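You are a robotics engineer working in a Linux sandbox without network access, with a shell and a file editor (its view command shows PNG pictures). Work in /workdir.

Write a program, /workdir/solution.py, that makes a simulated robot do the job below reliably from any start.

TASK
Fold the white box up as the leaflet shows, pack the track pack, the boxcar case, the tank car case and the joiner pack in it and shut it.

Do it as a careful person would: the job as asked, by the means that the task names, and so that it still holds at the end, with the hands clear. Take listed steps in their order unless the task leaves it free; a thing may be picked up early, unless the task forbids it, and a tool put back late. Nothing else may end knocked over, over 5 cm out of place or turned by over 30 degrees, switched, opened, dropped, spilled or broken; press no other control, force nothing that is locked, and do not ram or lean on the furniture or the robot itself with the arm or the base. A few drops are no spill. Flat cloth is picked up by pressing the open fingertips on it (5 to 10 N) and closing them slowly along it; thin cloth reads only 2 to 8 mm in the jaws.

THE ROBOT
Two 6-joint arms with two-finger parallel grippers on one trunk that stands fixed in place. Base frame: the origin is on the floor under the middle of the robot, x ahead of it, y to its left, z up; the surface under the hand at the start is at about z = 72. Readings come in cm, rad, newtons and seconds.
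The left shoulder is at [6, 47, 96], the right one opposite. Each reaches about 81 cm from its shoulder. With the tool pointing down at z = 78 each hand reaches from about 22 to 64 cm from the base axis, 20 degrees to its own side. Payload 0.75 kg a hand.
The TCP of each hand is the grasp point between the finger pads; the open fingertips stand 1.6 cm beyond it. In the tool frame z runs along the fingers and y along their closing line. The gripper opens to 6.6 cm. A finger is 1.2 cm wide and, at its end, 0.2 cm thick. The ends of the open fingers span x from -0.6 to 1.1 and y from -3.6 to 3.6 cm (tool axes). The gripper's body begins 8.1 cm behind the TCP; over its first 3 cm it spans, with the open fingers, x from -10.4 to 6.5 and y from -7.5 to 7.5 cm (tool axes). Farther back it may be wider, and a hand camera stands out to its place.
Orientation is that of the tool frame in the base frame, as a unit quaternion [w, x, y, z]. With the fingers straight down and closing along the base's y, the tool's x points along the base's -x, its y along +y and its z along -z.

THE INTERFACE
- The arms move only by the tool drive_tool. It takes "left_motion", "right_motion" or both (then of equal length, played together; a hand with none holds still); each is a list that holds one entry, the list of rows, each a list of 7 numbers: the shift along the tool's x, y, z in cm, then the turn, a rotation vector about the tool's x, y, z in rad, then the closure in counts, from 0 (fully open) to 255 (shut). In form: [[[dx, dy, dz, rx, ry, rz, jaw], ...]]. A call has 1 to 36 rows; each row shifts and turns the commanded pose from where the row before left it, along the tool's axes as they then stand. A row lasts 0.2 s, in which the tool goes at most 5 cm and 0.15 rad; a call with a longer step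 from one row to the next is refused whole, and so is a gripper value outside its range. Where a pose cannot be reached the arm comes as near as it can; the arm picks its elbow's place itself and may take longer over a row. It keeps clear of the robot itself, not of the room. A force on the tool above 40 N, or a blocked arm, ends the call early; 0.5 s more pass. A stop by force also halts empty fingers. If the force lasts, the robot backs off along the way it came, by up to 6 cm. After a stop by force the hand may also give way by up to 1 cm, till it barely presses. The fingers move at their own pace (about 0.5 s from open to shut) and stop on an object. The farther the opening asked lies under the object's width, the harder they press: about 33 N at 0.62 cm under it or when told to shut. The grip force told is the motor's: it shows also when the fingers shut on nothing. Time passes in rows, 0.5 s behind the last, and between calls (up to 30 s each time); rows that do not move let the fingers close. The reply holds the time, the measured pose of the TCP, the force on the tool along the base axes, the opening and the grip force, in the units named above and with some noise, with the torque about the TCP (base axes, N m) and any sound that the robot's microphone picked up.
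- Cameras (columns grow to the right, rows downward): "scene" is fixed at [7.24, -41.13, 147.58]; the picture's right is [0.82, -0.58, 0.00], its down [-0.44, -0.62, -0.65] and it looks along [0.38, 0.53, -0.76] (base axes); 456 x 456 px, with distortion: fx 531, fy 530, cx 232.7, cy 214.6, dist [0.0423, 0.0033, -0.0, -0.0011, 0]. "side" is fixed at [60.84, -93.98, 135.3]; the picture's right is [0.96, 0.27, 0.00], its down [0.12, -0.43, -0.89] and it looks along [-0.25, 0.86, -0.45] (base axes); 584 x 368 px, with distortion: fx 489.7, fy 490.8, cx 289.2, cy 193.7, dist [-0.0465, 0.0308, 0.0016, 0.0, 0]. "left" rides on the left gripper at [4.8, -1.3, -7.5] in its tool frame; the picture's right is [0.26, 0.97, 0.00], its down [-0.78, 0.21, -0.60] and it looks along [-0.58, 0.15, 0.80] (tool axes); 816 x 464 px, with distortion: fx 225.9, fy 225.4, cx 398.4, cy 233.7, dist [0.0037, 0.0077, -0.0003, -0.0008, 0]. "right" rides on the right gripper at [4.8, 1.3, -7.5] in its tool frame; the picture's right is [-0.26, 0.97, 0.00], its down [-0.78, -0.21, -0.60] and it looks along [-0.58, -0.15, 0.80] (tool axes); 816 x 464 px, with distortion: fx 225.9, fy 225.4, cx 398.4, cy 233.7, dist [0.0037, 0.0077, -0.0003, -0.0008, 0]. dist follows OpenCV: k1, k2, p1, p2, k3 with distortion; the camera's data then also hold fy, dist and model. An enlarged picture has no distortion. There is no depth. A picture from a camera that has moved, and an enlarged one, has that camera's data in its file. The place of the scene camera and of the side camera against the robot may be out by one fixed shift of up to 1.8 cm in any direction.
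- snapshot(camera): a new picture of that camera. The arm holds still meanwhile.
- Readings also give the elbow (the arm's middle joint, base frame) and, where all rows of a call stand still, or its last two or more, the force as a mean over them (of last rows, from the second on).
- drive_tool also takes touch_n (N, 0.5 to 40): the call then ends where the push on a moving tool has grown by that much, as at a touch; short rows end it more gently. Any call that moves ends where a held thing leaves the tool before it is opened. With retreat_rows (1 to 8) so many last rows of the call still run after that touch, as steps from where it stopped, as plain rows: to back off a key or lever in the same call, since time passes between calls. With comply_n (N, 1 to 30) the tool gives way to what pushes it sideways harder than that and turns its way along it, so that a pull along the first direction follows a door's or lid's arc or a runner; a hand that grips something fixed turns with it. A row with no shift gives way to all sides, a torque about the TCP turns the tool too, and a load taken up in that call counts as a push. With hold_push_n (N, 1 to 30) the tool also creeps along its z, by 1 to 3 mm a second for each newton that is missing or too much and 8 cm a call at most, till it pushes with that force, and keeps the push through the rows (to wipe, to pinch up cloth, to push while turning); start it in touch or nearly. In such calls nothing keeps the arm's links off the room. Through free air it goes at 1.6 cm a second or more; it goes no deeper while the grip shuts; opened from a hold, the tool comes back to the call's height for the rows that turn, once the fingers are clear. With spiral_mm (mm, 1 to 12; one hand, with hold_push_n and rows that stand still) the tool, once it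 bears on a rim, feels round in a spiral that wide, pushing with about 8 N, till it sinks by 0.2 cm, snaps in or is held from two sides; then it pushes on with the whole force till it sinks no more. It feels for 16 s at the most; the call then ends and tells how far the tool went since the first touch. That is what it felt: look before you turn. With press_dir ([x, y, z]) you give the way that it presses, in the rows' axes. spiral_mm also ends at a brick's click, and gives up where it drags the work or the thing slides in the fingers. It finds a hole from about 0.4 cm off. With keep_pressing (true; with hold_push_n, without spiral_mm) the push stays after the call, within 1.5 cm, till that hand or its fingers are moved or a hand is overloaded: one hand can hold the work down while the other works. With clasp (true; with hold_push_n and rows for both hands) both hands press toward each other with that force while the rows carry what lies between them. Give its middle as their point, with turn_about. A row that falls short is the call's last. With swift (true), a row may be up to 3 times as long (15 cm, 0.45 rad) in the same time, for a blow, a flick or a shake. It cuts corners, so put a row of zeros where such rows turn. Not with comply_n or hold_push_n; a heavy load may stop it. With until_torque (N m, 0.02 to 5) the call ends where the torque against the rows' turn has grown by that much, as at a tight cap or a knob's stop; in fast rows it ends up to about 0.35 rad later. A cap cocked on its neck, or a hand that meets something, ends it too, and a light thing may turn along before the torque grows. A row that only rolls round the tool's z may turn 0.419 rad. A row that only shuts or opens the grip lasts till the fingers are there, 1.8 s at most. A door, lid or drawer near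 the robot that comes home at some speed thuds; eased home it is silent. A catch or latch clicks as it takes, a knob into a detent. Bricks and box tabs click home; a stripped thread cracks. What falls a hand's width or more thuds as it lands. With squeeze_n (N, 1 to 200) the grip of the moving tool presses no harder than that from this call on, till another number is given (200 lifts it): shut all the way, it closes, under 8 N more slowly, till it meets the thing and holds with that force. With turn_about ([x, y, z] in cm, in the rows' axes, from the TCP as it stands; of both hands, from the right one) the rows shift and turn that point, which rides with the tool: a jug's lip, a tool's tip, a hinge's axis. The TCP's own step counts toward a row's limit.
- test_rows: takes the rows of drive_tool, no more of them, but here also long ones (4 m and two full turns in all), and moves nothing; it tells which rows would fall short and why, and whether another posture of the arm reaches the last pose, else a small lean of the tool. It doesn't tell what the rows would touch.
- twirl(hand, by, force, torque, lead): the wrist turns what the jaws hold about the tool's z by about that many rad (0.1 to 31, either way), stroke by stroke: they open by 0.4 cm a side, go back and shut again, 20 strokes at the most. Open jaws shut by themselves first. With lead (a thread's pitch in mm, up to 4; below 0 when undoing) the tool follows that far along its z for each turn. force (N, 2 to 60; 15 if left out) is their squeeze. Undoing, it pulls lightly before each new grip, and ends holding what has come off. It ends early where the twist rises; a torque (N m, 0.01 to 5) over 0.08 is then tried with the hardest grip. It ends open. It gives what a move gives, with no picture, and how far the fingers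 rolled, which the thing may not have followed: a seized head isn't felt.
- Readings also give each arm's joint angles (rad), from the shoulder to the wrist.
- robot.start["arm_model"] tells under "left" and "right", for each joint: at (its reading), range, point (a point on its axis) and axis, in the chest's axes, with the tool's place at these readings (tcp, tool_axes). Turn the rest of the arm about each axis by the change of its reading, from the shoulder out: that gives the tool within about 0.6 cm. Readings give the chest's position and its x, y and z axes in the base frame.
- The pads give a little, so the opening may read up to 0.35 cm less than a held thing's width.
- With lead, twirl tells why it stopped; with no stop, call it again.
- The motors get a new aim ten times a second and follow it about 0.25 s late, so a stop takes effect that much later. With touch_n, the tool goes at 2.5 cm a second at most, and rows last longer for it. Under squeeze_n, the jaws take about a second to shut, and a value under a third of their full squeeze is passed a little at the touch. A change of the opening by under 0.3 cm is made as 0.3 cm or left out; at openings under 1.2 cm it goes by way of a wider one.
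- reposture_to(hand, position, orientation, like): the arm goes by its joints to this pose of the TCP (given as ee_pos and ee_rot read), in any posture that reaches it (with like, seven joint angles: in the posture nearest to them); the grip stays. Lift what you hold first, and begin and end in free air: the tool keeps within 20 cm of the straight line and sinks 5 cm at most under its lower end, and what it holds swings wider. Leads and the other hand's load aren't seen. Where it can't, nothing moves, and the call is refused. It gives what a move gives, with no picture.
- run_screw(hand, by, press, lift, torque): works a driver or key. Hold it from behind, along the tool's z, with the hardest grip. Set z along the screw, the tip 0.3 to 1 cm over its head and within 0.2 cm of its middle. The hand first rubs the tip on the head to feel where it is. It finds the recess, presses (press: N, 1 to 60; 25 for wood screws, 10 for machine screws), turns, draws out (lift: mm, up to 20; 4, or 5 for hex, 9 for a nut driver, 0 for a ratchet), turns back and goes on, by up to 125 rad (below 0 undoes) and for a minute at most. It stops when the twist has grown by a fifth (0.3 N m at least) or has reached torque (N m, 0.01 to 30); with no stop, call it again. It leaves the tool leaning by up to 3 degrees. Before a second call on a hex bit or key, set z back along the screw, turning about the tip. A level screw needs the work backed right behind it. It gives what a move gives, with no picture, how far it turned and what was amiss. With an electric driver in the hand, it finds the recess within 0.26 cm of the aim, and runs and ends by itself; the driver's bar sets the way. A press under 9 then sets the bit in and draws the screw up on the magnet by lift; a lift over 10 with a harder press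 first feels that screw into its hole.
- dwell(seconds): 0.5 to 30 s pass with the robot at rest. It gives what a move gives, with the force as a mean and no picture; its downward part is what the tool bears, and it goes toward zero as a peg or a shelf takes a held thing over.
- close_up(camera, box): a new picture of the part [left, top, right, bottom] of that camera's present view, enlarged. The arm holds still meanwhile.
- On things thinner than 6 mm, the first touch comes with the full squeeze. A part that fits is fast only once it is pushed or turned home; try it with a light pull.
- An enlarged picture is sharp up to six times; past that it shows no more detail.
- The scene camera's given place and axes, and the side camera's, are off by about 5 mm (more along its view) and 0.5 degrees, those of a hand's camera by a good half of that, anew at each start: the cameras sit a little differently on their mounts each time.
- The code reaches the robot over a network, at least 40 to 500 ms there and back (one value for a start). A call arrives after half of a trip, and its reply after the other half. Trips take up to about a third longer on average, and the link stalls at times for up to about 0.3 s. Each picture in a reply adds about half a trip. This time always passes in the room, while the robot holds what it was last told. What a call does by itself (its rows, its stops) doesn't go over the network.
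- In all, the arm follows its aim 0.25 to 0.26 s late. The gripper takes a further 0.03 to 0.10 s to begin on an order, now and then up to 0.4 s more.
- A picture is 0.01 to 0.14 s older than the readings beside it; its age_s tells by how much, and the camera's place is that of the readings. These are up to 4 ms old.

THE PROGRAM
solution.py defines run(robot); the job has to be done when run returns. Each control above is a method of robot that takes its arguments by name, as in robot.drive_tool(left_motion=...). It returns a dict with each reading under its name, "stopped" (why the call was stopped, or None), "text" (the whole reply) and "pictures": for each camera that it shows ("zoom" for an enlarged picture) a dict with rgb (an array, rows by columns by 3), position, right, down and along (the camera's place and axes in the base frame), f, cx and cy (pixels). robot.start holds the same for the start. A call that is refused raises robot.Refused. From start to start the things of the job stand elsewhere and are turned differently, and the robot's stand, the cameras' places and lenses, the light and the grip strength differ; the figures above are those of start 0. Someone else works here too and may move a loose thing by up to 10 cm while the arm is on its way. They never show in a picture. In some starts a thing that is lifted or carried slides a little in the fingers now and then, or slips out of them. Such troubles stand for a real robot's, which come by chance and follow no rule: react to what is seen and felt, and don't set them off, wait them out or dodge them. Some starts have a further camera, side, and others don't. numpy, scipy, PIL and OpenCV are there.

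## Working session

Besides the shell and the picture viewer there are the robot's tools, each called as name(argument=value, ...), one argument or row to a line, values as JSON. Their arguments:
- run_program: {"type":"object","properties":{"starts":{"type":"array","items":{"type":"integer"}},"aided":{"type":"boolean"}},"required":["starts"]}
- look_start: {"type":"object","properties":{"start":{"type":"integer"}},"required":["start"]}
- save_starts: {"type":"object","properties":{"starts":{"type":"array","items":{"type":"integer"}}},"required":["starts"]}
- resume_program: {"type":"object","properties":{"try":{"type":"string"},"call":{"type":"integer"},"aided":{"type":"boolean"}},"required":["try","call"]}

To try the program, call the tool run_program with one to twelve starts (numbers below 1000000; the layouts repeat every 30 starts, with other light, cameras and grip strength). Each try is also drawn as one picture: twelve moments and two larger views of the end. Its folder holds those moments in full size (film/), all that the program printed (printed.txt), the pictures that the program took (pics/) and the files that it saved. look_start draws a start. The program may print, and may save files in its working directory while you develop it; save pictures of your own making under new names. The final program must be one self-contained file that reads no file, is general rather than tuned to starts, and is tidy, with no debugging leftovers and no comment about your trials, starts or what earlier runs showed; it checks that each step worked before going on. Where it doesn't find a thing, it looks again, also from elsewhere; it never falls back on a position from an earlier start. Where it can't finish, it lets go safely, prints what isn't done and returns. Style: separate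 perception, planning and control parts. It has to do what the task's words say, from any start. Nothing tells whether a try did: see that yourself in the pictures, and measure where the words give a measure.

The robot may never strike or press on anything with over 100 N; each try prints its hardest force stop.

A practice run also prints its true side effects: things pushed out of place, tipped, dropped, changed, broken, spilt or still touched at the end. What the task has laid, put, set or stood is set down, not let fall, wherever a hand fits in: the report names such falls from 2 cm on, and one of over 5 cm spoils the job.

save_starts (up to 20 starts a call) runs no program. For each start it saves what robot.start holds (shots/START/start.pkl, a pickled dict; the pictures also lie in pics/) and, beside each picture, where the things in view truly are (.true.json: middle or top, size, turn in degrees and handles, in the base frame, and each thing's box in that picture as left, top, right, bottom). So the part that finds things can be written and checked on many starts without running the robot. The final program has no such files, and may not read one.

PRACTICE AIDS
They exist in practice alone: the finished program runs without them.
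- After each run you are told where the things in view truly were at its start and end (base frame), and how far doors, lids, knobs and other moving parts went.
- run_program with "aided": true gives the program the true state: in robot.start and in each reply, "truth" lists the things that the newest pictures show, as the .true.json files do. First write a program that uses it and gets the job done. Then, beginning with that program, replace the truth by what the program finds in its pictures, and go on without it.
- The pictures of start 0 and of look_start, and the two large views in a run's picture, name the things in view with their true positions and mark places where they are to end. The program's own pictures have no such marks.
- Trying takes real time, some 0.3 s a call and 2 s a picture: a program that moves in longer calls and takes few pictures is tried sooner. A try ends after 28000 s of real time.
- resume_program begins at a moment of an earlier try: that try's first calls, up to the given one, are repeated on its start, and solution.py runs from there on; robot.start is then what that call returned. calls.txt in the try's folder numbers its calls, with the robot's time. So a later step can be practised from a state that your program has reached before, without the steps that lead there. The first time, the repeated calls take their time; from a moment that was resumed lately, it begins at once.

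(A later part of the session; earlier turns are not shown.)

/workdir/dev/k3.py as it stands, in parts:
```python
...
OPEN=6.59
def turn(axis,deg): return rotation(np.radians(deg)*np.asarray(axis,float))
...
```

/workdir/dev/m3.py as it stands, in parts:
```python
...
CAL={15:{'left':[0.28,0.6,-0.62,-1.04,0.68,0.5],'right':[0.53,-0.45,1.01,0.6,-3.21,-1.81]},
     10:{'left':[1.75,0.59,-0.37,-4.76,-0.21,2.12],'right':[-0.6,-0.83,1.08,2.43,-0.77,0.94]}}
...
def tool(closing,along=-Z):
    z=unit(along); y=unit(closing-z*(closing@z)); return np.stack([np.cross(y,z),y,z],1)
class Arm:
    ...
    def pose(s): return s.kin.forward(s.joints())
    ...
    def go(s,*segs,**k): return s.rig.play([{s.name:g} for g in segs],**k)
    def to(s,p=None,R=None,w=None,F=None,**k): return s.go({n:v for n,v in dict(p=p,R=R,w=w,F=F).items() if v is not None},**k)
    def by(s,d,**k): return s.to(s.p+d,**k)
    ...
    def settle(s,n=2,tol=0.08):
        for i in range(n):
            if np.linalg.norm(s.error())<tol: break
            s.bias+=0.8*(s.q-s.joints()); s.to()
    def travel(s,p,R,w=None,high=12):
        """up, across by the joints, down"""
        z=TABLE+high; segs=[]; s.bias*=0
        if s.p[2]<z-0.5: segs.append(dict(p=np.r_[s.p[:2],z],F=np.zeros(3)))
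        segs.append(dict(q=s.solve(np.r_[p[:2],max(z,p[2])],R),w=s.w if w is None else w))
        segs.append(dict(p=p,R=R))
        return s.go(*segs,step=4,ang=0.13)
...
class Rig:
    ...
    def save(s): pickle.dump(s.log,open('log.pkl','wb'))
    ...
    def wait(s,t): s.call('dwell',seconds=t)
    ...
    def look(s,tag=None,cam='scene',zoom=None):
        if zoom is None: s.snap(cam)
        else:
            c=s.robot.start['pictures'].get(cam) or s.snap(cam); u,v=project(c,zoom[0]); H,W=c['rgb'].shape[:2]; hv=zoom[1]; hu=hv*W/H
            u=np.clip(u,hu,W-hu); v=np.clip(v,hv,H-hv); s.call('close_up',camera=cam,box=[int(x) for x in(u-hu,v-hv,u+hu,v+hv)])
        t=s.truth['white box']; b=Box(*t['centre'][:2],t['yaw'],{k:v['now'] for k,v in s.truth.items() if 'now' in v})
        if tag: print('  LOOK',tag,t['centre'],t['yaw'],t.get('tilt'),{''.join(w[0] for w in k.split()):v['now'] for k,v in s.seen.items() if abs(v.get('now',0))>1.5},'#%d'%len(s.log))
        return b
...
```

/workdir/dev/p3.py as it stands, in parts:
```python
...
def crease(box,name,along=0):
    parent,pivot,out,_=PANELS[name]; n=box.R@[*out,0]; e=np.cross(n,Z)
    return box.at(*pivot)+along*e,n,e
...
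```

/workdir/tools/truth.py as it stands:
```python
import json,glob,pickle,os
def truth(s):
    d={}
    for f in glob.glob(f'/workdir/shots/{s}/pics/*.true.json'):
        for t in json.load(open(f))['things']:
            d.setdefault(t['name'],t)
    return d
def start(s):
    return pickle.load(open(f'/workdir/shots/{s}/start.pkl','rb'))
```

View /workdir/pics/t.png

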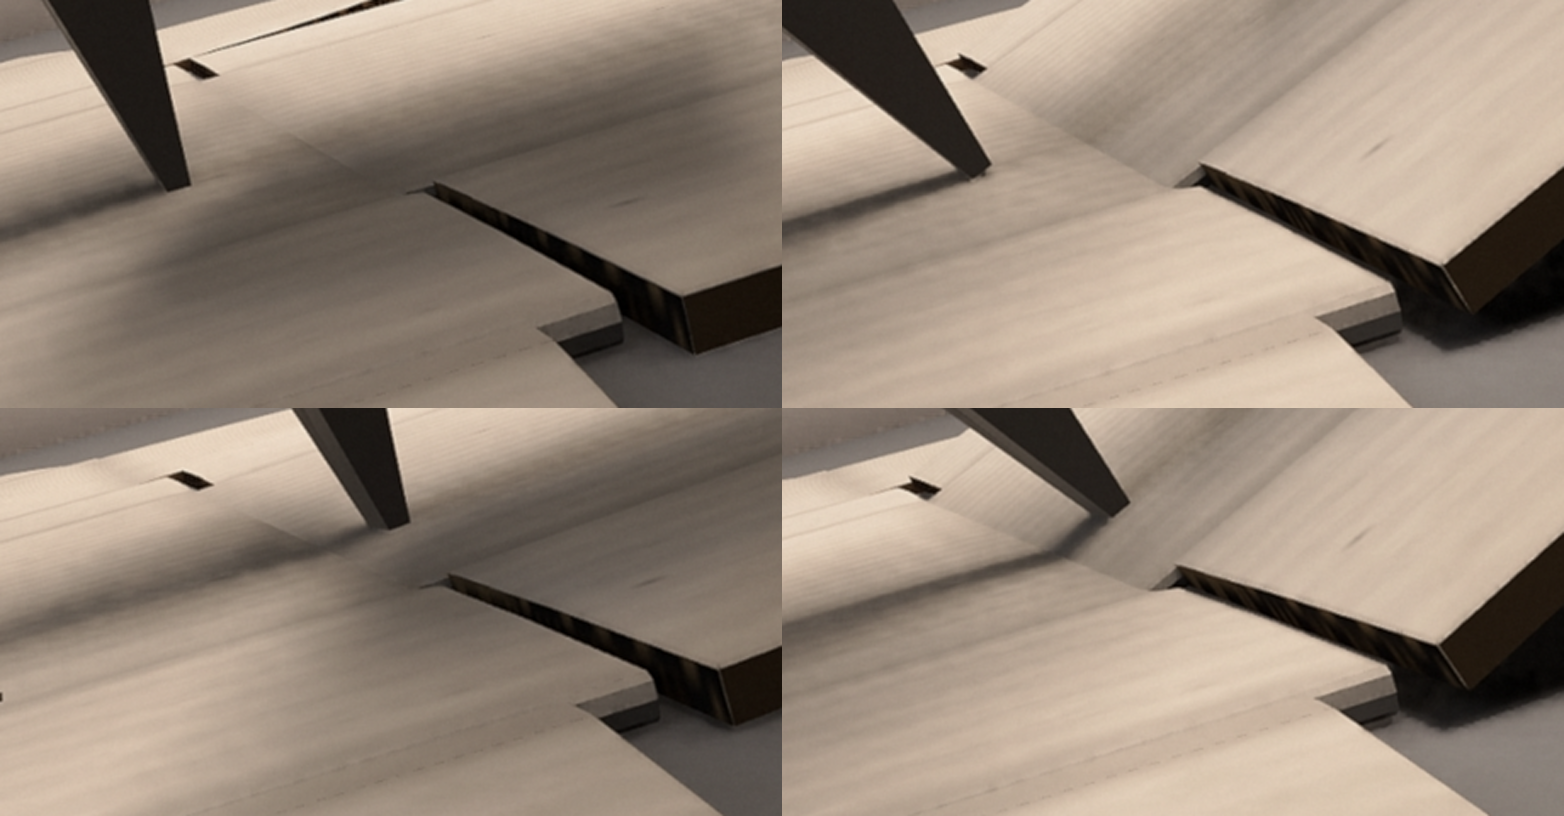

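```bash
cd /workdir && ls dev tools runs | head -120
```

```text
dev:
a1.py
a10.py
a2.py
a3.py
a4.py
a5.py
a6.py
a7.py
a8.py
a9.py
box0.py
e1.py
e10.py
e11.py
e12.py
e13.py
e14.py
e15.py
e16.py
e17.py
e18.py
e19.py
e2.py
e3.py
e4.py
e5.py
e6.py
e7.py
e8.py
e9.py
err15.pkl
err6.pkl
fit0.py
k3.py
kin0.py
lib0.py
lib1.py
lib2.py
m3.py
mk.sh
model15.py
p3.py

runs:
003_start0
004_start15
005_start0
006_start0
007_start25
008_start13
008_start16
009_start15
010_start10
011_start15
012_start15
013_start15
014_start15
015_start10
015_start15
015_start45
016_start15
017_start15
018_start15
019_start15
020_start15
021_start15
022_start15
023_start15
024_start15
025_start15
026_start15
027_start15
028_start15
029_start15
030_start15
031_start15

tools:
last.sh
mock.py
mont.py
rd.py
top.py
truth.py
```

```bash
cd /workdir && cat dev/k3.py dev/m3.py dev/p3.py dev/e19.py dev/mk.sh
```

```text
import numpy as np, cv2, pickle, time
from scipy import ndimage
from scipy.optimize import least_squares
from scipy.spatial.transform import Rotation
np.set_printoptions(precision=2,suppress=True,linewidth=200)
X,Y,Z=np.eye(3)
TABLE=72.0
TIP=1.6
OPEN=6.59
def turn(axis,deg): return rotation(np.radians(deg)*np.asarray(axis,float))
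def rotation(v): return cv2.Rodrigues(np.asarray(v,float))[0]
def rotvec(R): return Rotation.from_matrix(R).as_rotvec()
def unit(v): return np.asarray(v,float)/np.linalg.norm(v)
def wrap(a): return (a+np.pi)%(2*np.pi)-np.pi
class Kinematics:
    """Waist, shoulder, elbow and a spherical wrist; poses are those of the point between the fingertips."""
    JOINTS=[0,1,3,4,5,6]
    def __init__(s,model,chest):
        at,pts=np.array(model['at'])[s.JOINTS],np.array(model['point'])[s.JOINTS]+chest
        s.range=np.array(model['range'])[s.JOINTS]
        s.shoulder=pts[1]; s.sign=np.sign(model['axis'][0][2])
        upper=pts[2]-pts[1]
        s.upper,s.fore=np.linalg.norm(upper),np.linalg.norm(pts[4]-pts[2])
        s.hand=np.linalg.norm(np.array(model['tcp'])+chest-pts[4])+TIP
        s.crook=np.arccos(upper[2]/s.upper)-at[1]
    def chain(s,q):
        A=rotation(Z*s.sign*q[0]); B=A@rotation(Y*(q[1]+q[2])); C=B@rotation(Z*s.sign*q[3]); R=C@rotation(Y*q[4])@rotation(Z*s.sign*q[5])
        elbow=s.shoulder+s.upper*(A@rotation(Y*(q[1]+s.crook)))[:,2]; wrist=elbow+s.fore*B[:,2]
        pts=np.array([s.shoulder,s.shoulder,elbow,wrist,wrist,wrist])
        axes=np.array([s.sign*Z,A[:,1],A[:,1],s.sign*B[:,2],C[:,1],s.sign*R[:,2]])
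        return wrist+s.hand*R[:,2],R,pts,axes
    def forward(s,q): return s.chain(q)[:2]
    def inverse(s,p,R):
        d=p-s.hand*R[:,2]-s.shoulder; r=np.linalg.norm(d)
        if not 5<r<s.upper+s.fore: return None
        az,down=np.arctan2(d[1],d[0]),np.arccos(d[2]/r)
        up=down-np.arccos((r*r+s.upper**2-s.fore**2)/(2*r*s.upper)); fo=down+np.arccos((r*r+s.fore**2-s.upper**2)/(2*r*s.fore))
        W=(rotation(Z*az)@rotation(Y*fo)).T@R
        return np.array([s.sign*az,up-s.crook,fo-up+s.crook,s.sign*np.arctan2(W[1,2],W[0,2]),np.arccos(np.clip(W[2,2],-1,1)),s.sign*np.arctan2(W[2,1],-W[2,0])])
    def margin(s,q): return -1.0 if q is None else min((q-s.range[:,0]).min(),(s.range[:,1]-q).min(),q[2]-s.crook-0.15,q[4]-0.1)
# ---- box model
def mirror(poly): return [(-u,v) for u,v in poly]
def both(half): return half+mirror(half)[::-1]
WING=[(8.8,14.1),(9.8,14.4),(10.7,15.0),(12.0,16.5),(13.45,19.0),(13.45,27.85),(8.95,29.6),(8.8,29.6)]
FEAR=[(9.37,-8.22),(14.2,-8.22),(14.2,-12.3),(13.2,-14.3),(9.37,-14.3)]
BEAR=[(9.37,8.22),(14.2,8.22),(14.2,12.0),(13.2,13.9),(9.37,13.9)]
SIDE=[(9.1,-8.22),(14.35,-8.22),(14.35,8.22),(9.1,8.22)]
PANELS={
 'floor':(None,(0,0),(1,0),both([(9.1,-8.45),(9.1,8.45)])),
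 'right side':('floor',(9.1,0),(1,0),SIDE),
 'left side':('floor',(-9.1,0),(-1,0),mirror(SIDE)),
 'right front ear':('right side',(11.8,-8.22),(0,-1),FEAR),
 'left front ear':('left side',(-11.8,-8.22),(0,-1),mirror(FEAR)),
 'right back ear':('right side',(11.8,8.22),(0,1),BEAR),
 'left back ear':('left side',(-11.8,8.22),(0,1),mirror(BEAR)),
 'front wall':('floor',(0,-8.45),(0,-1),both([(9.22,-8.45),(9.22,-13.65)])),
 'wall top':('front wall',(0,-13.65),(0,-1),both([(8.93,-13.65),(8.93,-14.13)])),
 'inner wall':('wall top',(0,-14.13),(0,-1),both([(8.9,-14.13),(8.6,-19.28),(6.8,-19.28),(6.6,-19.47),(3.5,-19.47),(3.3,-19.28)])),
 'back wall':('floor',(0,8.45),(0,1),both([(9.22,8.45),(9.22,13.69)])),
 'lid':('back wall',(0,13.69),(0,1),both([(8.8,13.69),(8.8,30.0)])),
 'right lid wing':('lid',(8.8,23),(1,0),WING),
 'left lid wing':('lid',(-8.8,23),(-1,0),mirror(WING)),
 'lid flap':('lid',(0,30.0),(0,1),both([(8.55,30.0),(7.3,34.6)])),
}
MID=0.08
class Box:
    def __init__(s,x,y,yaw,angles=None):
        s.x,s.y,s.yaw=x,y,yaw; s.angles={**dict.fromkeys(PANELS,0.0),**(angles or {})}
    @property
    def R(s): return turn(Z,s.yaw)
    def at(s,u,v,z=0.0): return np.array([s.x,s.y,TABLE])+s.R@[u,v,z]
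    def but(s,**k): return Box(s.x,s.y,s.yaw,{**s.angles,**{n.replace('_',' '):a for n,a in k.items()}})
    def frame(s,name):
        parent,pivot,out,_=PANELS[name]
        if parent is None: return s.R,s.at(0,0,MID)
        R,t=s.frame(parent); c=np.array([*pivot,0.0]); H=turn(np.cross([*out,0],Z),s.angles[name])
        return R@H,t+R@(c-H@c)
    def on(s,name,u,v,n=0.0):
        R,t=s.frame(name); return t+R@[u,v,n]
# ---- control
FRIC=np.array([3,12,10,3,3,6])*1e-3
STIFF=np.array([50,140,120,20,50,12.])
CAL={15:{'left':[0.28,0.6,-0.62,-1.04,0.68,0.5],'right':[0.53,-0.45,1.01,0.6,-3.21,-1.81]},
     10:{'left':[1.75,0.59,-0.37,-4.76,-0.21,2.12],'right':[-0.6,-0.83,1.08,2.43,-0.77,0.94]}}
class Trouble(Exception): pass
def tool(closing,along=-Z):
    z=unit(along); y=unit(closing-z*(closing@z)); return np.stack([np.cross(y,z),y,z],1)
class Arm:
    def __init__(s,rig,name,offsets):
        s.rig,s.name=rig,name; s.kin=Kinematics(rig.reply['arm_model'][name],np.array([0,0,96.])); s.offsets=np.radians(offsets)
        s.w=OPEN; s.sync()
    def read(s):
        r=s.rig.reply; R=Rotation.from_quat(np.roll(r[s.name+'_ee_rot'],-1)).as_matrix()
        return np.array(r[s.name+'_ee_pos'])+TIP*R[:,2],R
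    def joints(s):
        q=s.kin.inverse(*s.read()); told=np.array(s.rig.reply[s.name+'_joint angles'])[Kinematics.JOINTS]
        return (told if q is None or np.abs(q-told).max()>0.02 else q)+s.offsets
    def pose(s): return s.kin.forward(s.joints())
    @property
    def width(s): return s.rig.reply[s.name+'_grip_width']
    def sync(s):
        s.q=s.joints(); s.p,s.R=s.pose(); s.F=np.zeros(3); s.lead=np.zeros(6); s.bias=np.zeros(6); s.cmd=s.read()
    def solve(s,p,R):
        q=s.kin.inverse(p,R)
        if q is None or s.kin.margin(q-s.offsets)<0: raise Trouble('%s hand cannot reach %s %s'%(s.name,p,q))
        return q
    def aim(s,q,F):
        p,R,pts,axes=s.kin.chain(q); up,fore,z=unit(pts[2]-pts[1]),unit(pts[3]-pts[2]),R[:,2]
        masses=np.array([0*z,18*up+6*fore+3*z,11*fore+z,7*z,6*z,0*z])
        sag=(np.cross(masses,-Z)*axes).sum(1)*1e-3; load=np.cross(axes,p-pts)@F/100/STIFF
        return s.kin.forward(q-s.offsets-sag+s.lead+s.bias+load)
    def row(s,q,F,w):
        s.lead=np.clip(s.lead+3*(q-s.q),-FRIC,FRIC); s.q=q
        (p0,R0),(p,R)=s.cmd,s.aim(q,F); s.cmd=p,R
        return [*map(float,R0.T@(p-TIP*R[:,2]-p0+TIP*R0[:,2])),*map(float,rotvec(R0.T@R)),float(np.clip(255*(1-w/OPEN),0,255))]
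    def need(s,g,step,ang):
        if 'q' in g:
            dq=np.abs(g['q']-s.q); return max(dq[:3].sum()*60/step,dq.sum()/ang,0)
        return max(np.linalg.norm(g.get('p',s.p)-s.p)/step,np.linalg.norm(rotvec(s.R.T@g.get('R',s.R)))/ang,np.linalg.norm(g.get('F',s.F)-s.F)/6)
    def rows(s,g,n):
        q0,p0,R0,w0,F0=s.q,s.p,s.R,s.w,s.F
        p,R=s.kin.forward(g['q']) if 'q' in g else (np.array(g.get('p',p0),float),g.get('R',R0))
        w,F,d=g.get('w',w0),np.array(g.get('F',F0),float),rotvec(R0.T@R)
        ts=np.arange(1,n+1)/n
        qs=[q0+(g['q']-q0)*t if 'q' in g else s.solve(p0+(p-p0)*t,R0@rotation(d*t)) for t in ts]
        if np.abs(np.diff([q0]+qs,axis=0)).max()>1: raise Trouble('wrist wraps')
        s.p,s.R,s.w,s.F=p,R,w,F
        return [s.row(q,F0+(F-F0)*t,w0+(w-w0)*t) for q,t in zip(qs,ts)]
    def go(s,*segs,**k): return s.rig.play([{s.name:g} for g in segs],**k)
    def to(s,p=None,R=None,w=None,F=None,**k): return s.go({n:v for n,v in dict(p=p,R=R,w=w,F=F).items() if v is not None},**k)
    def by(s,d,**k): return s.to(s.p+d,**k)
    def error(s): return s.pose()[0]-s.p
    def settle(s,n=2,tol=0.08):
        for i in range(n):
            if np.linalg.norm(s.error())<tol: break
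            s.bias+=0.8*(s.q-s.joints()); s.to()
    def travel(s,p,R,w=None,high=12):
        """up, across by the joints, down"""
        z=TABLE+high; segs=[]; s.bias*=0
        if s.p[2]<z-0.5: segs.append(dict(p=np.r_[s.p[:2],z],F=np.zeros(3)))
        segs.append(dict(q=s.solve(np.r_[p[:2],max(z,p[2])],R),w=s.w if w is None else w))
        segs.append(dict(p=p,R=R))
        return s.go(*segs,step=4,ang=0.13)
    def show(s,tag,box=None):
        p,R=s.pose(); d=p-s.p
        if box: p,d=box.R.T@(p-box.at(0,0)),box.R.T@d
        r=s.rig.reply; print(tag,s.name[0],p,'off',d,np.round(np.degrees(rotvec(R@s.R.T)),1),'F',r[s.name+'_force'],'w',s.width,r[s.name+'_finger_force'],'#%d'%len(s.rig.log))
class Rig:
    def __init__(s,robot,cal):
        s.robot=robot; s.reply=robot.start; s.log=[]; s.truth={}; s.note(robot.start)
        s.left,s.right=Arm(s,'left',cal['left']),Arm(s,'right',cal['right']); s.arms={'left':s.left,'right':s.right}
    def note(s,r):
        s.seen={t['name'].replace('white box ',''):t for t in r.get('truth') or []}; s.truth.update(s.seen)
    def call(s,name,**k):
        r=getattr(s.robot,name)(**k)
        if 't' in r: s.reply=r
        s.note(r)
        s.log.append(dict(name=name,args=k,reply={a:b for a,b in r.items() if a!='pictures'},pics={c:{a:b for a,b in p.items() if a!='rgb'} for c,p in r.get('pictures',{}).items()}))
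        return r
    def save(s): pickle.dump(s.log,open('log.pkl','wb'))
    def snap(s,c): return s.call('snapshot',camera=c)['pictures'][c]
    def wait(s,t): s.call('dwell',seconds=t)
    def play(s,segs,step=3,ang=0.1,**k):
        hands=[h for h in s.arms if any(h in g for g in segs)]; rows={h:[] for h in hands}
        for g in segs:
            n=max(1,*(int(np.ceil(s.arms[h].need(g.get(h,{}),step,ang)-1e-6)) for h in hands))
            for h in hands: rows[h]+=s.arms[h].rows(g.get(h,{}),n)
        for i in range(0,len(rows[hands[0]]),36):
            r=s.call('drive_tool',**{h+'_motion':[rows[h][i:i+36]] for h in hands},**k)
            for l in r['text'].split('\n'):
                if 'sound' in l or 'heard' in l or 'short' in l: print('  TEXT',l[:200])
            if r['stopped']:
                print('STOP',r['stopped'][:120],'#%d'%len(s.log))
                for a in s.arms.values(): a.sync()
                return False
        return True
    def reset(s,arm,p,R):
        arm.F=np.zeros(3); arm.lead*=0; arm.bias*=0; arm.q=arm.solve(p,R); arm.p,arm.R=np.array(p,float),R; arm.cmd=c=arm.aim(arm.q,arm.F)
        s.call('reposture_to',hand=arm.name,position=[float(x) for x in c[0]-TIP*c[1][:,2]],orientation=[float(x) for x in np.roll(Rotation.from_matrix(c[1]).as_quat(),1)])
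    def look(s,tag=None,cam='scene',zoom=None):
        if zoom is None: s.snap(cam)
        else:
            c=s.robot.start['pictures'].get(cam) or s.snap(cam); u,v=project(c,zoom[0]); H,W=c['rgb'].shape[:2]; hv=zoom[1]; hu=hv*W/H
            u=np.clip(u,hu,W-hu); v=np.clip(v,hv,H-hv); s.call('close_up',camera=cam,box=[int(x) for x in(u-hu,v-hv,u+hu,v+hv)])
        t=s.truth['white box']; b=Box(*t['centre'][:2],t['yaw'],{k:v['now'] for k,v in s.truth.items() if 'now' in v})
        if tag: print('  LOOK',tag,t['centre'],t['yaw'],t.get('tilt'),{''.join(w[0] for w in k.split()):v['now'] for k,v in s.seen.items() if abs(v.get('now',0))>1.5},'#%d'%len(s.log))
        return b
def project(c,P):
    d=np.asarray(P,float)-c['position']; z=d@c['along']; x=d@c['right']/z; y=d@c['down']/z
    if 'dist' in c:
        k1,k2,p1,p2,k3=c['dist']; r2=x*x+y*y; g=1+r2*(k1+r2*(k2+r2*k3))
        x,y=x*g+2*p1*x*y+p2*(r2+2*x*x),y*g+p1*(r2+2*y*y)+2*p2*x*y
    return np.stack([c['cx']+c['f']*x,c['cy']+c.get('fy',c['f'])*y],-1)
DOWN=np.diag([-1.,1,-1])
def slide(rig,box,x,y,yaw,arm=None,at=(0,0),closing=X):
    a=arm or rig.left; goal=Box(x,y,yaw)
    a.travel(box.at(*at,1.5),tool(box.R@closing),OPEN); a.settle()
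    a.to(box.at(*at,0.1),F=-8*Z,step=0.7); a.to(goal.at(*at,0.1),tool(goal.R@closing),step=1.2,ang=0.05); a.settle(1,0.3)
    a.by(2*Z,F=0*Z)
def crease(box,name,along=0):
    parent,pivot,out,_=PANELS[name]; n=box.R@[*out,0]; e=np.cross(n,Z)
    return box.at(*pivot)+along*e,n,e
def pry(rig,name,L,roll,hold,side=1,along=0,N=13,sq=20,d=0.4):
    a=rig.left; box=rig.look(); C,n,e=crease(box,name,along); rest=box.angles[name]+(box.angles['wall top'] if name=='inner wall' else 0)
    span=L*np.cos(np.radians(rest))+d; w0=min(OPEN,span+0.6); R=tool(side*n); p=C+n*(w0/2-d)
    a.travel(p+1.2*Z,R,w0,high=7); a.settle()
    a.to(p,F=-N*Z,step=0.5); a.w=max(0,span-1.3); a.to(squeeze_n=sq); w1=a.width
    pivot=p-n*w1/2; pose=lambda t: dict(p=pivot+turn(e,t)@(p-pivot),R=turn(e,t)@R)
    a.go(*[pose(t) for t in np.linspace(0,roll,int(roll/3)+1)[1:]]); w2=a.width
    t1=rig.look().angles; rig.wait(hold); t2=rig.look().angles; w3=a.width
    back=max(0,0.58*(rest+roll)-rest)
    a.go(*[pose(t) for t in np.linspace(roll,back,4)[1:]]); a.to(F=0*Z); a.by(0.3*Z,w=w0); a.by(6*Z)
    t3=rig.look().angles; f=lambda t: round(t[name]+(t['wall top'] if name=='inner wall' else 0),1)
    print(name,'rest',round(rest,1),'roll',roll,'span %.2f'%span,'w',w1,w2,w3,'angle',f(t1),f(t2),'->',f(t3),'#%d'%len(rig.log))
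    return f(t3)
def peek(rig,cam,P,half):
    c=rig.snap(cam); u,v=project(c,P); H,W=c['rgb'].shape[:2]; hu=half*W/H
    u=np.clip(u,hu,W-hu); v=np.clip(v,half,H-half); rig.call('close_up',camera=cam,box=[int(x) for x in(u-hu,v-half,u+hu,v+half)])
def run(robot):
    rig=Rig(robot,CAL[15]); a=rig.left
    try:
        box=rig.look('start'); C,n,e=crease(box,'right side',5); V=box.R[:,1]
        z=unit(V+0.15*n-0.35*Z); R=tool(np.cross(z,-Z),z)
        T=box.at(11,-14,3.6)
        rig.reset(rig.right,T+12*Z,R); rig.right.to(T); rig.right.settle()
        cam=rig.snap('right'); print(cam['position'])
        for lean,N,sq,d in((1,10,10,0.9),(3,10,10,0.9)):
            box=rig.look(); C,n,e=crease(box,'right side',5)
            R=turn(e,-lean)@tool(n); p=C+n*(3.3-d)
            a.travel(p+1.2*Z,R,OPEN,high=7); a.settle()
            def see(tag):
                a.show(tag,box); c=rig.snap('right'); dq=rig.right.pose()[1]@rig.right.read()[1].T
                P=C+n*2.3+0.5*Z; P=rig.right.read()[0]+dq.T@(P-rig.right.pose()[0])
                peek(rig,'right',P,34); print('   wall',rig.seen.get('right side',{}).get('now'))
            a.to(p,F=-N*Z,step=0.5); see('pressed'); a.w=4.3; a.to(squeeze_n=sq); see('squeezed')
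            pivot=p-n*a.width/2; pose=lambda t: dict(p=pivot+turn(e,t)@(p-pivot),R=turn(e,t)@R)
            for t in(3,6,10,14,18,22):
                a.go(pose(t)); see('roll %d'%t)
            a.to(F=0*Z); a.by(0.3*Z,w=OPEN); a.by(6*Z)
    except Trouble as e: print(e)
    finally: rig.save()
#!/bin/bash
cd /workdir/dev; cat k3.py m3.py p3.py "$@" > ../solution.py; cd ..; python3 -c "import runpy; runpy.run_path('solution.py')"
```

```bash
cd /workdir && cat > dev/e20.py <<'E'
def sweep(rig,name,L,err=0,N=10,sq=10,gap=0.25,pre=0,roll=10,hold=0,L0=2.5,L1=-1.5,along=3):
    a=rig.left; box=rig.look(); C,n,e=crease(box,name,along)
    p=C+n*(L+gap-OPEN/2); Rof=lambda lean: turn(e,-lean-err)@tool(n)
    a.travel(p+1.0*Z,Rof(L0),OPEN,high=4); a.settle()
    if pre:
        a.to(p+0.1*Z,F=-2*Z,step=0.5); p=p-pre*n; a.to(p+0.1*Z,step=0.3)
    a.to(p,F=-N*Z,step=0.5)
    segs=[]
    for i,lean in enumerate(np.linspace(L0,L1,7)[1:]):
        segs+=[dict(w=OPEN-0.33*(i+1),R=Rof(lean)),{},{}]
    a.go(*segs,squeeze_n=sq); w1=a.width; f1=rig.reply['left_finger_force']; a.w=min(a.w,w1-0.6)
    lean1=np.degrees(np.arcsin(-a.pose()[1][:,2]@n))
    R=a.R; pivot=p-n*w1/2; pose=lambda t: dict(p=pivot+turn(e,t)@(p-pivot),R=turn(e,t)@R)
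    a.go(*[pose(t) for t in np.linspace(0,roll,int(roll/2)+1)[1:]]); w2=a.width; Fz=rig.reply['left_force']
    t1=rig.look().angles[name]
    if hold: rig.wait(hold)
    w3=a.width
    a.go(*[pose(t) for t in np.linspace(roll,0,3)[1:]]); a.to(F=0*Z); a.by(0.5*Z,w=OPEN); a.by(2*Z)
    print('err',err,'N',N,'pre',pre,'w',w1,f1,w2,w3,'lean %.1f'%lean1,'F',Fz,'angle',t1,'rest before',box.angles[name],'box',round(box.x,2),round(box.y,2),round(box.yaw,1),'t',rig.reply['t'])
def run(robot):
    rig=Rig(robot,CAL[15]); a=rig.left; t0=time.time()
    try:
        for N,pre in((10,0),(7,0),(10,0.6)):
            for err in(-2,-1,0,1,2):
                sweep(rig,'right side',5.25,err=err,N=N,pre=pre,roll=8)
        sweep(rig,'right side',5.25,roll=9,hold=30)
        rig.look('end')
    except Trouble as e: print(e)
    finally: rig.save(); print(time.time()-t0)
E
dev/mk.sh e20.py && python3 tools/mock.py 15 | tail -5
```

```text
err 2 N 10 pre 0.6 w 4.61 0.0 4.01 4.01 lean 2.2 F [-0.4, -0.2, -0.2] angle -0.0 rest before -0.0 box 36.1 13.2 12.0 t 198.8
err 0 N 10 pre 0 w 4.61 0.0 4.01 4.01 lean 0.3 F [-0.4, -0.2, -0.2] angle -0.0 rest before -0.0 box 36.1 13.2 12.0 t 241.0
  LOOK end [36.1, 13.2, 72.1] 12.0 0 {} #204
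1.1258604526519775
mock time 241.0
```

run_program(
  starts=[15],
  aided=true,
)

```text
start 15: the program ran to its end; ended at 277 s after 204 calls; force stops 0; side effects: none; picture: runs/032_start15/film.png
truly, at the start (base frame, cm): white box middle [36.1, 13.2, 72.1], turned 12.0 degrees; track pack middle [42.5, -18.4, 73.5], turned -91.0 degrees; white box inside top [36.1, 13.4, 72.2], turned 12.0 degrees; boxcar case middle [28.5, -17.6, 73.6], turned -90.0 degrees; tank car case middle [35.5, -18.0, 73.6], turned -97.0 degrees; joiner pack middle [49.4, -18.8, 73.6], turned -99.0 degrees; packing board middle [39.0, -18.2, 72.3], turned -93.0 degrees; white box front wall middle [38.4, 2.4, 72.1], turned to -0.0 degrees (shut 90.0, open 0.0); white box left side middle [24.6, 10.9, 72.1], turned to -0.0 degrees (shut 90.0, open 0.0); white box wall top middle [38.9, -0.4, 72.1], turned to -0.0 degrees (shut 90.0, open 0.0); white box left front ear middle [26.9, 0.0, 72.1], turned to -0.0 degrees (shut 90.0, open 0.0); white box back wall middle [33.8, 24.1, 72.1], turned to -0.0 degrees (shut 90.0, open 0.0); white box right side middle [47.6, 15.6, 72.1], turned to -0.0 degrees (shut 90.0, open 0.0); white box inner wall middle [39.5, -3.1, 72.1], turned to 0.0 degrees (shut 90.0, open 0.0); white box left back ear middle [22.4, 21.6, 72.1], turned to 0.0 degrees (shut 90.0, open 0.0); white box right front ear middle [49.8, 4.7, 72.1], turned to -0.0 degrees (shut 90.0, open 0.0)
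truly, at the end (base frame, cm): white box middle [28.9, 12.9, 72.1], turned 7.0 degrees; track pack middle [42.5, -18.4, 73.5], turned -91.0 degrees; white box inside top [28.9, 13.0, 72.2], turned 7.0 degrees; boxcar case middle [28.5, -17.6, 73.6], turned -90.0 degrees; tank car case middle [35.5, -18.0, 73.6], turned -97.0 degrees; joiner pack middle [49.4, -18.8, 73.6], turned -99.0 degrees; white box right side middle [40.5, 14.3, 72.4], turned to 6.2 degrees (shut 90.0, open 0.0); white box right front ear middle [41.8, 3.2, 72.4], turned to 0.0 degrees (shut 90.0, open 0.0); white box right back ear middle [39.2, 25.2, 72.4], turned to 0.2 degrees (shut 90.0, open 0.0); white box front wall middle [30.2, 1.9, 72.1], turned to -0.0 degrees (shut 90.0, open 0.0); white box wall top middle [30.6, -0.9, 72.1], turned to 0.0 degrees (shut 90.0, open 0.0); white box back wall middle [27.6, 23.9, 72.1], turned to 0.0 degrees (shut 90.0, open 0.0); white box inner wall middle [30.9, -3.7, 72.1], turned to 0.0 degrees (shut 90.0, open 0.0); white box left side middle [17.3, 11.5, 72.1], turned to 0.1 degrees (shut 90.0, open 0.0); white box right lid wing middle [37.0, 36.2, 72.1], turned to 0.3 degrees (shut 90.0, open 0.0); white box left front ear middle [18.6, 0.4, 72.1], turned to 0.2 degrees (shut 90.0, open 0.0)
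truly, parts that move: white box front wall turns from 90 (shut) to 0 (open) degrees: -0 at the start, -0 to 0.1 on the way, -0 at the end; white box left side turns from 90 (shut) to 0 (open) degrees: -0 at the start, -0 to 0.2 on the way, 0.1 at the end; white box wall top turns from 90 (shut) to 0 (open) degrees: -0 at the start, -0 to -0 on the way, 0 at the end; white box left front ear turns from 90 (shut) to 0 (open) degrees: -0 at the start, -0 to 0.2 on the way, 0.2 at the end; white box back wall turns from 90 (shut) to 0 (open) degrees: -0 at the start, -0 to 0.1 on the way, 0 at the end; white box right side turns from 90 (shut) to 0 (open) degrees: -0 at the start, -0 to 20.4 on the way, 6.2 at the end; white box inner wall turns from 90 (shut) to 0 (open) degrees: 0 at the start, 0 to 0 on the way, 0 at the end; white box left back ear turns from 90 (shut) to 0 (open) degrees: 0 at the start, 0 to 0 on the way, 0 at the end
err -2 N 10 pre 0 w 4.75 2.1 4.14 4.14 lean -2.6 F [-1.1, -1.3, 23.1] angle 0.1 rest before -0.0 box 36.1 13.2 12.0 t 17.3
err -1 N 10 pre 0 w 6.28 12.3 6.24 6.24 lean -2.0 F [9.3, -8.3, 14.0] angle 13.7 rest before 0.2 box 36.5 13.1 12.0 t 31.9
err 0 N 10 pre 0 w 6.1 8.6 6.05 6.05 lean -1.1 F [8.9, -6.9, 14.9] angle 13.7 rest before 1.0 box 35.9 13.0 11.0 t 46.8
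err 1 N 10 pre 0 w 5.64 8.1 5.62 5.62 lean -0.6 F [10.6, -7.6, 13.4] angle 12.0 rest before 0.9 box 35.7 13.0 11.0 t 61.4
err 2 N 10 pre 0 w 5.36 8.7 5.34 5.34 lean 0.3 F [9.8, -8.2, 12.6] angle 10.3 rest before 0.8 box 35.0 13.0 11.0 t 75.2
err -2 N 7 pre 0 w 6.47 8.6 6.4 6.4 lean -2.6 F [1.5, -1.3, 12.2] angle 16.6 rest before 1.3 box 34.5 13.0 11.0 t 89.8
err -1 N 7 pre 0 w 6.19 8.8 6.13 6.13 lean -2.5 F [6.5, -5.6, 12.5] angle 17.2 rest before 3.1 box 34.5 12.8 10.0 t 105.0
err 0 N 7 pre 0 w 6.0 8.0 5.96 5.96 lean -1.5 F [6.3, -6.7, 11.4] angle 17.0 rest before 4.3 box 34.2 12.8 9.0 t 119.5
err 1 N 7 pre 0 w 5.71 8.1 5.68 5.68 lean -0.1 F [8.1, -7.0, 9.0] angle 15.7 rest before 4.3 box 33.7 12.8 9.0 t 134.6
err 2 N 7 pre 0 w 5.27 8.3 5.26 5.26 lean 0.3 F [6.0, -6.2, 10.4] angle 13.9 rest before 4.0 box 33.2 12.7 10.0 t 149.8
err -2 N 10 pre 0.6 w 6.35 8.5 6.29 6.29 lean -3.2 F [5.7, -4.5, 16.2] angle 18.9 rest before 4.0 box 32.9 12.7 10.0 t 166.2
err -1 N 10 pre 0.6 w 6.35 8.0 6.29 6.29 lean -2.3 F [7.8, -6.2, 16.9] angle 20.2 rest before 5.5 box 31.9 12.8 9.0 t 182.2
err 0 N 10 pre 0.6 w 6.14 9.2 6.1 6.1 lean -1.4 F [7.0, -5.2, 14.1] angle 20.1 rest before 6.6 box 31.7 12.9 9.0 t 199.3
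err 1 N 10 pre 0.6 w 5.78 8.8 5.74 5.74 lean -0.5 F [7.4, -5.2, 14.6] angle 18.9 rest before 7.3 box 31.0 12.9 8.0 t 216.0
err 2 N 10 pre 0.6 w 5.5 7.7 5.45 5.45 lean 0.5 F [9.9, -7.6, 12.2] angle 17.2 rest before 7.1 box 30.4 12.9 8.0 t 232.2
err 0 N 10 pre 0 w 5.69 8.6 5.63 5.56 lean -1.3 F [7.0, -7.0, 12.8] angle 20.4 rest before 7.3 box 29.6 12.8 8.0 t 276.8
  LOOK end [28.9, 12.9, 72.1] 7.0 0 {'rs': 6.2} #204
277.9858238697052
```

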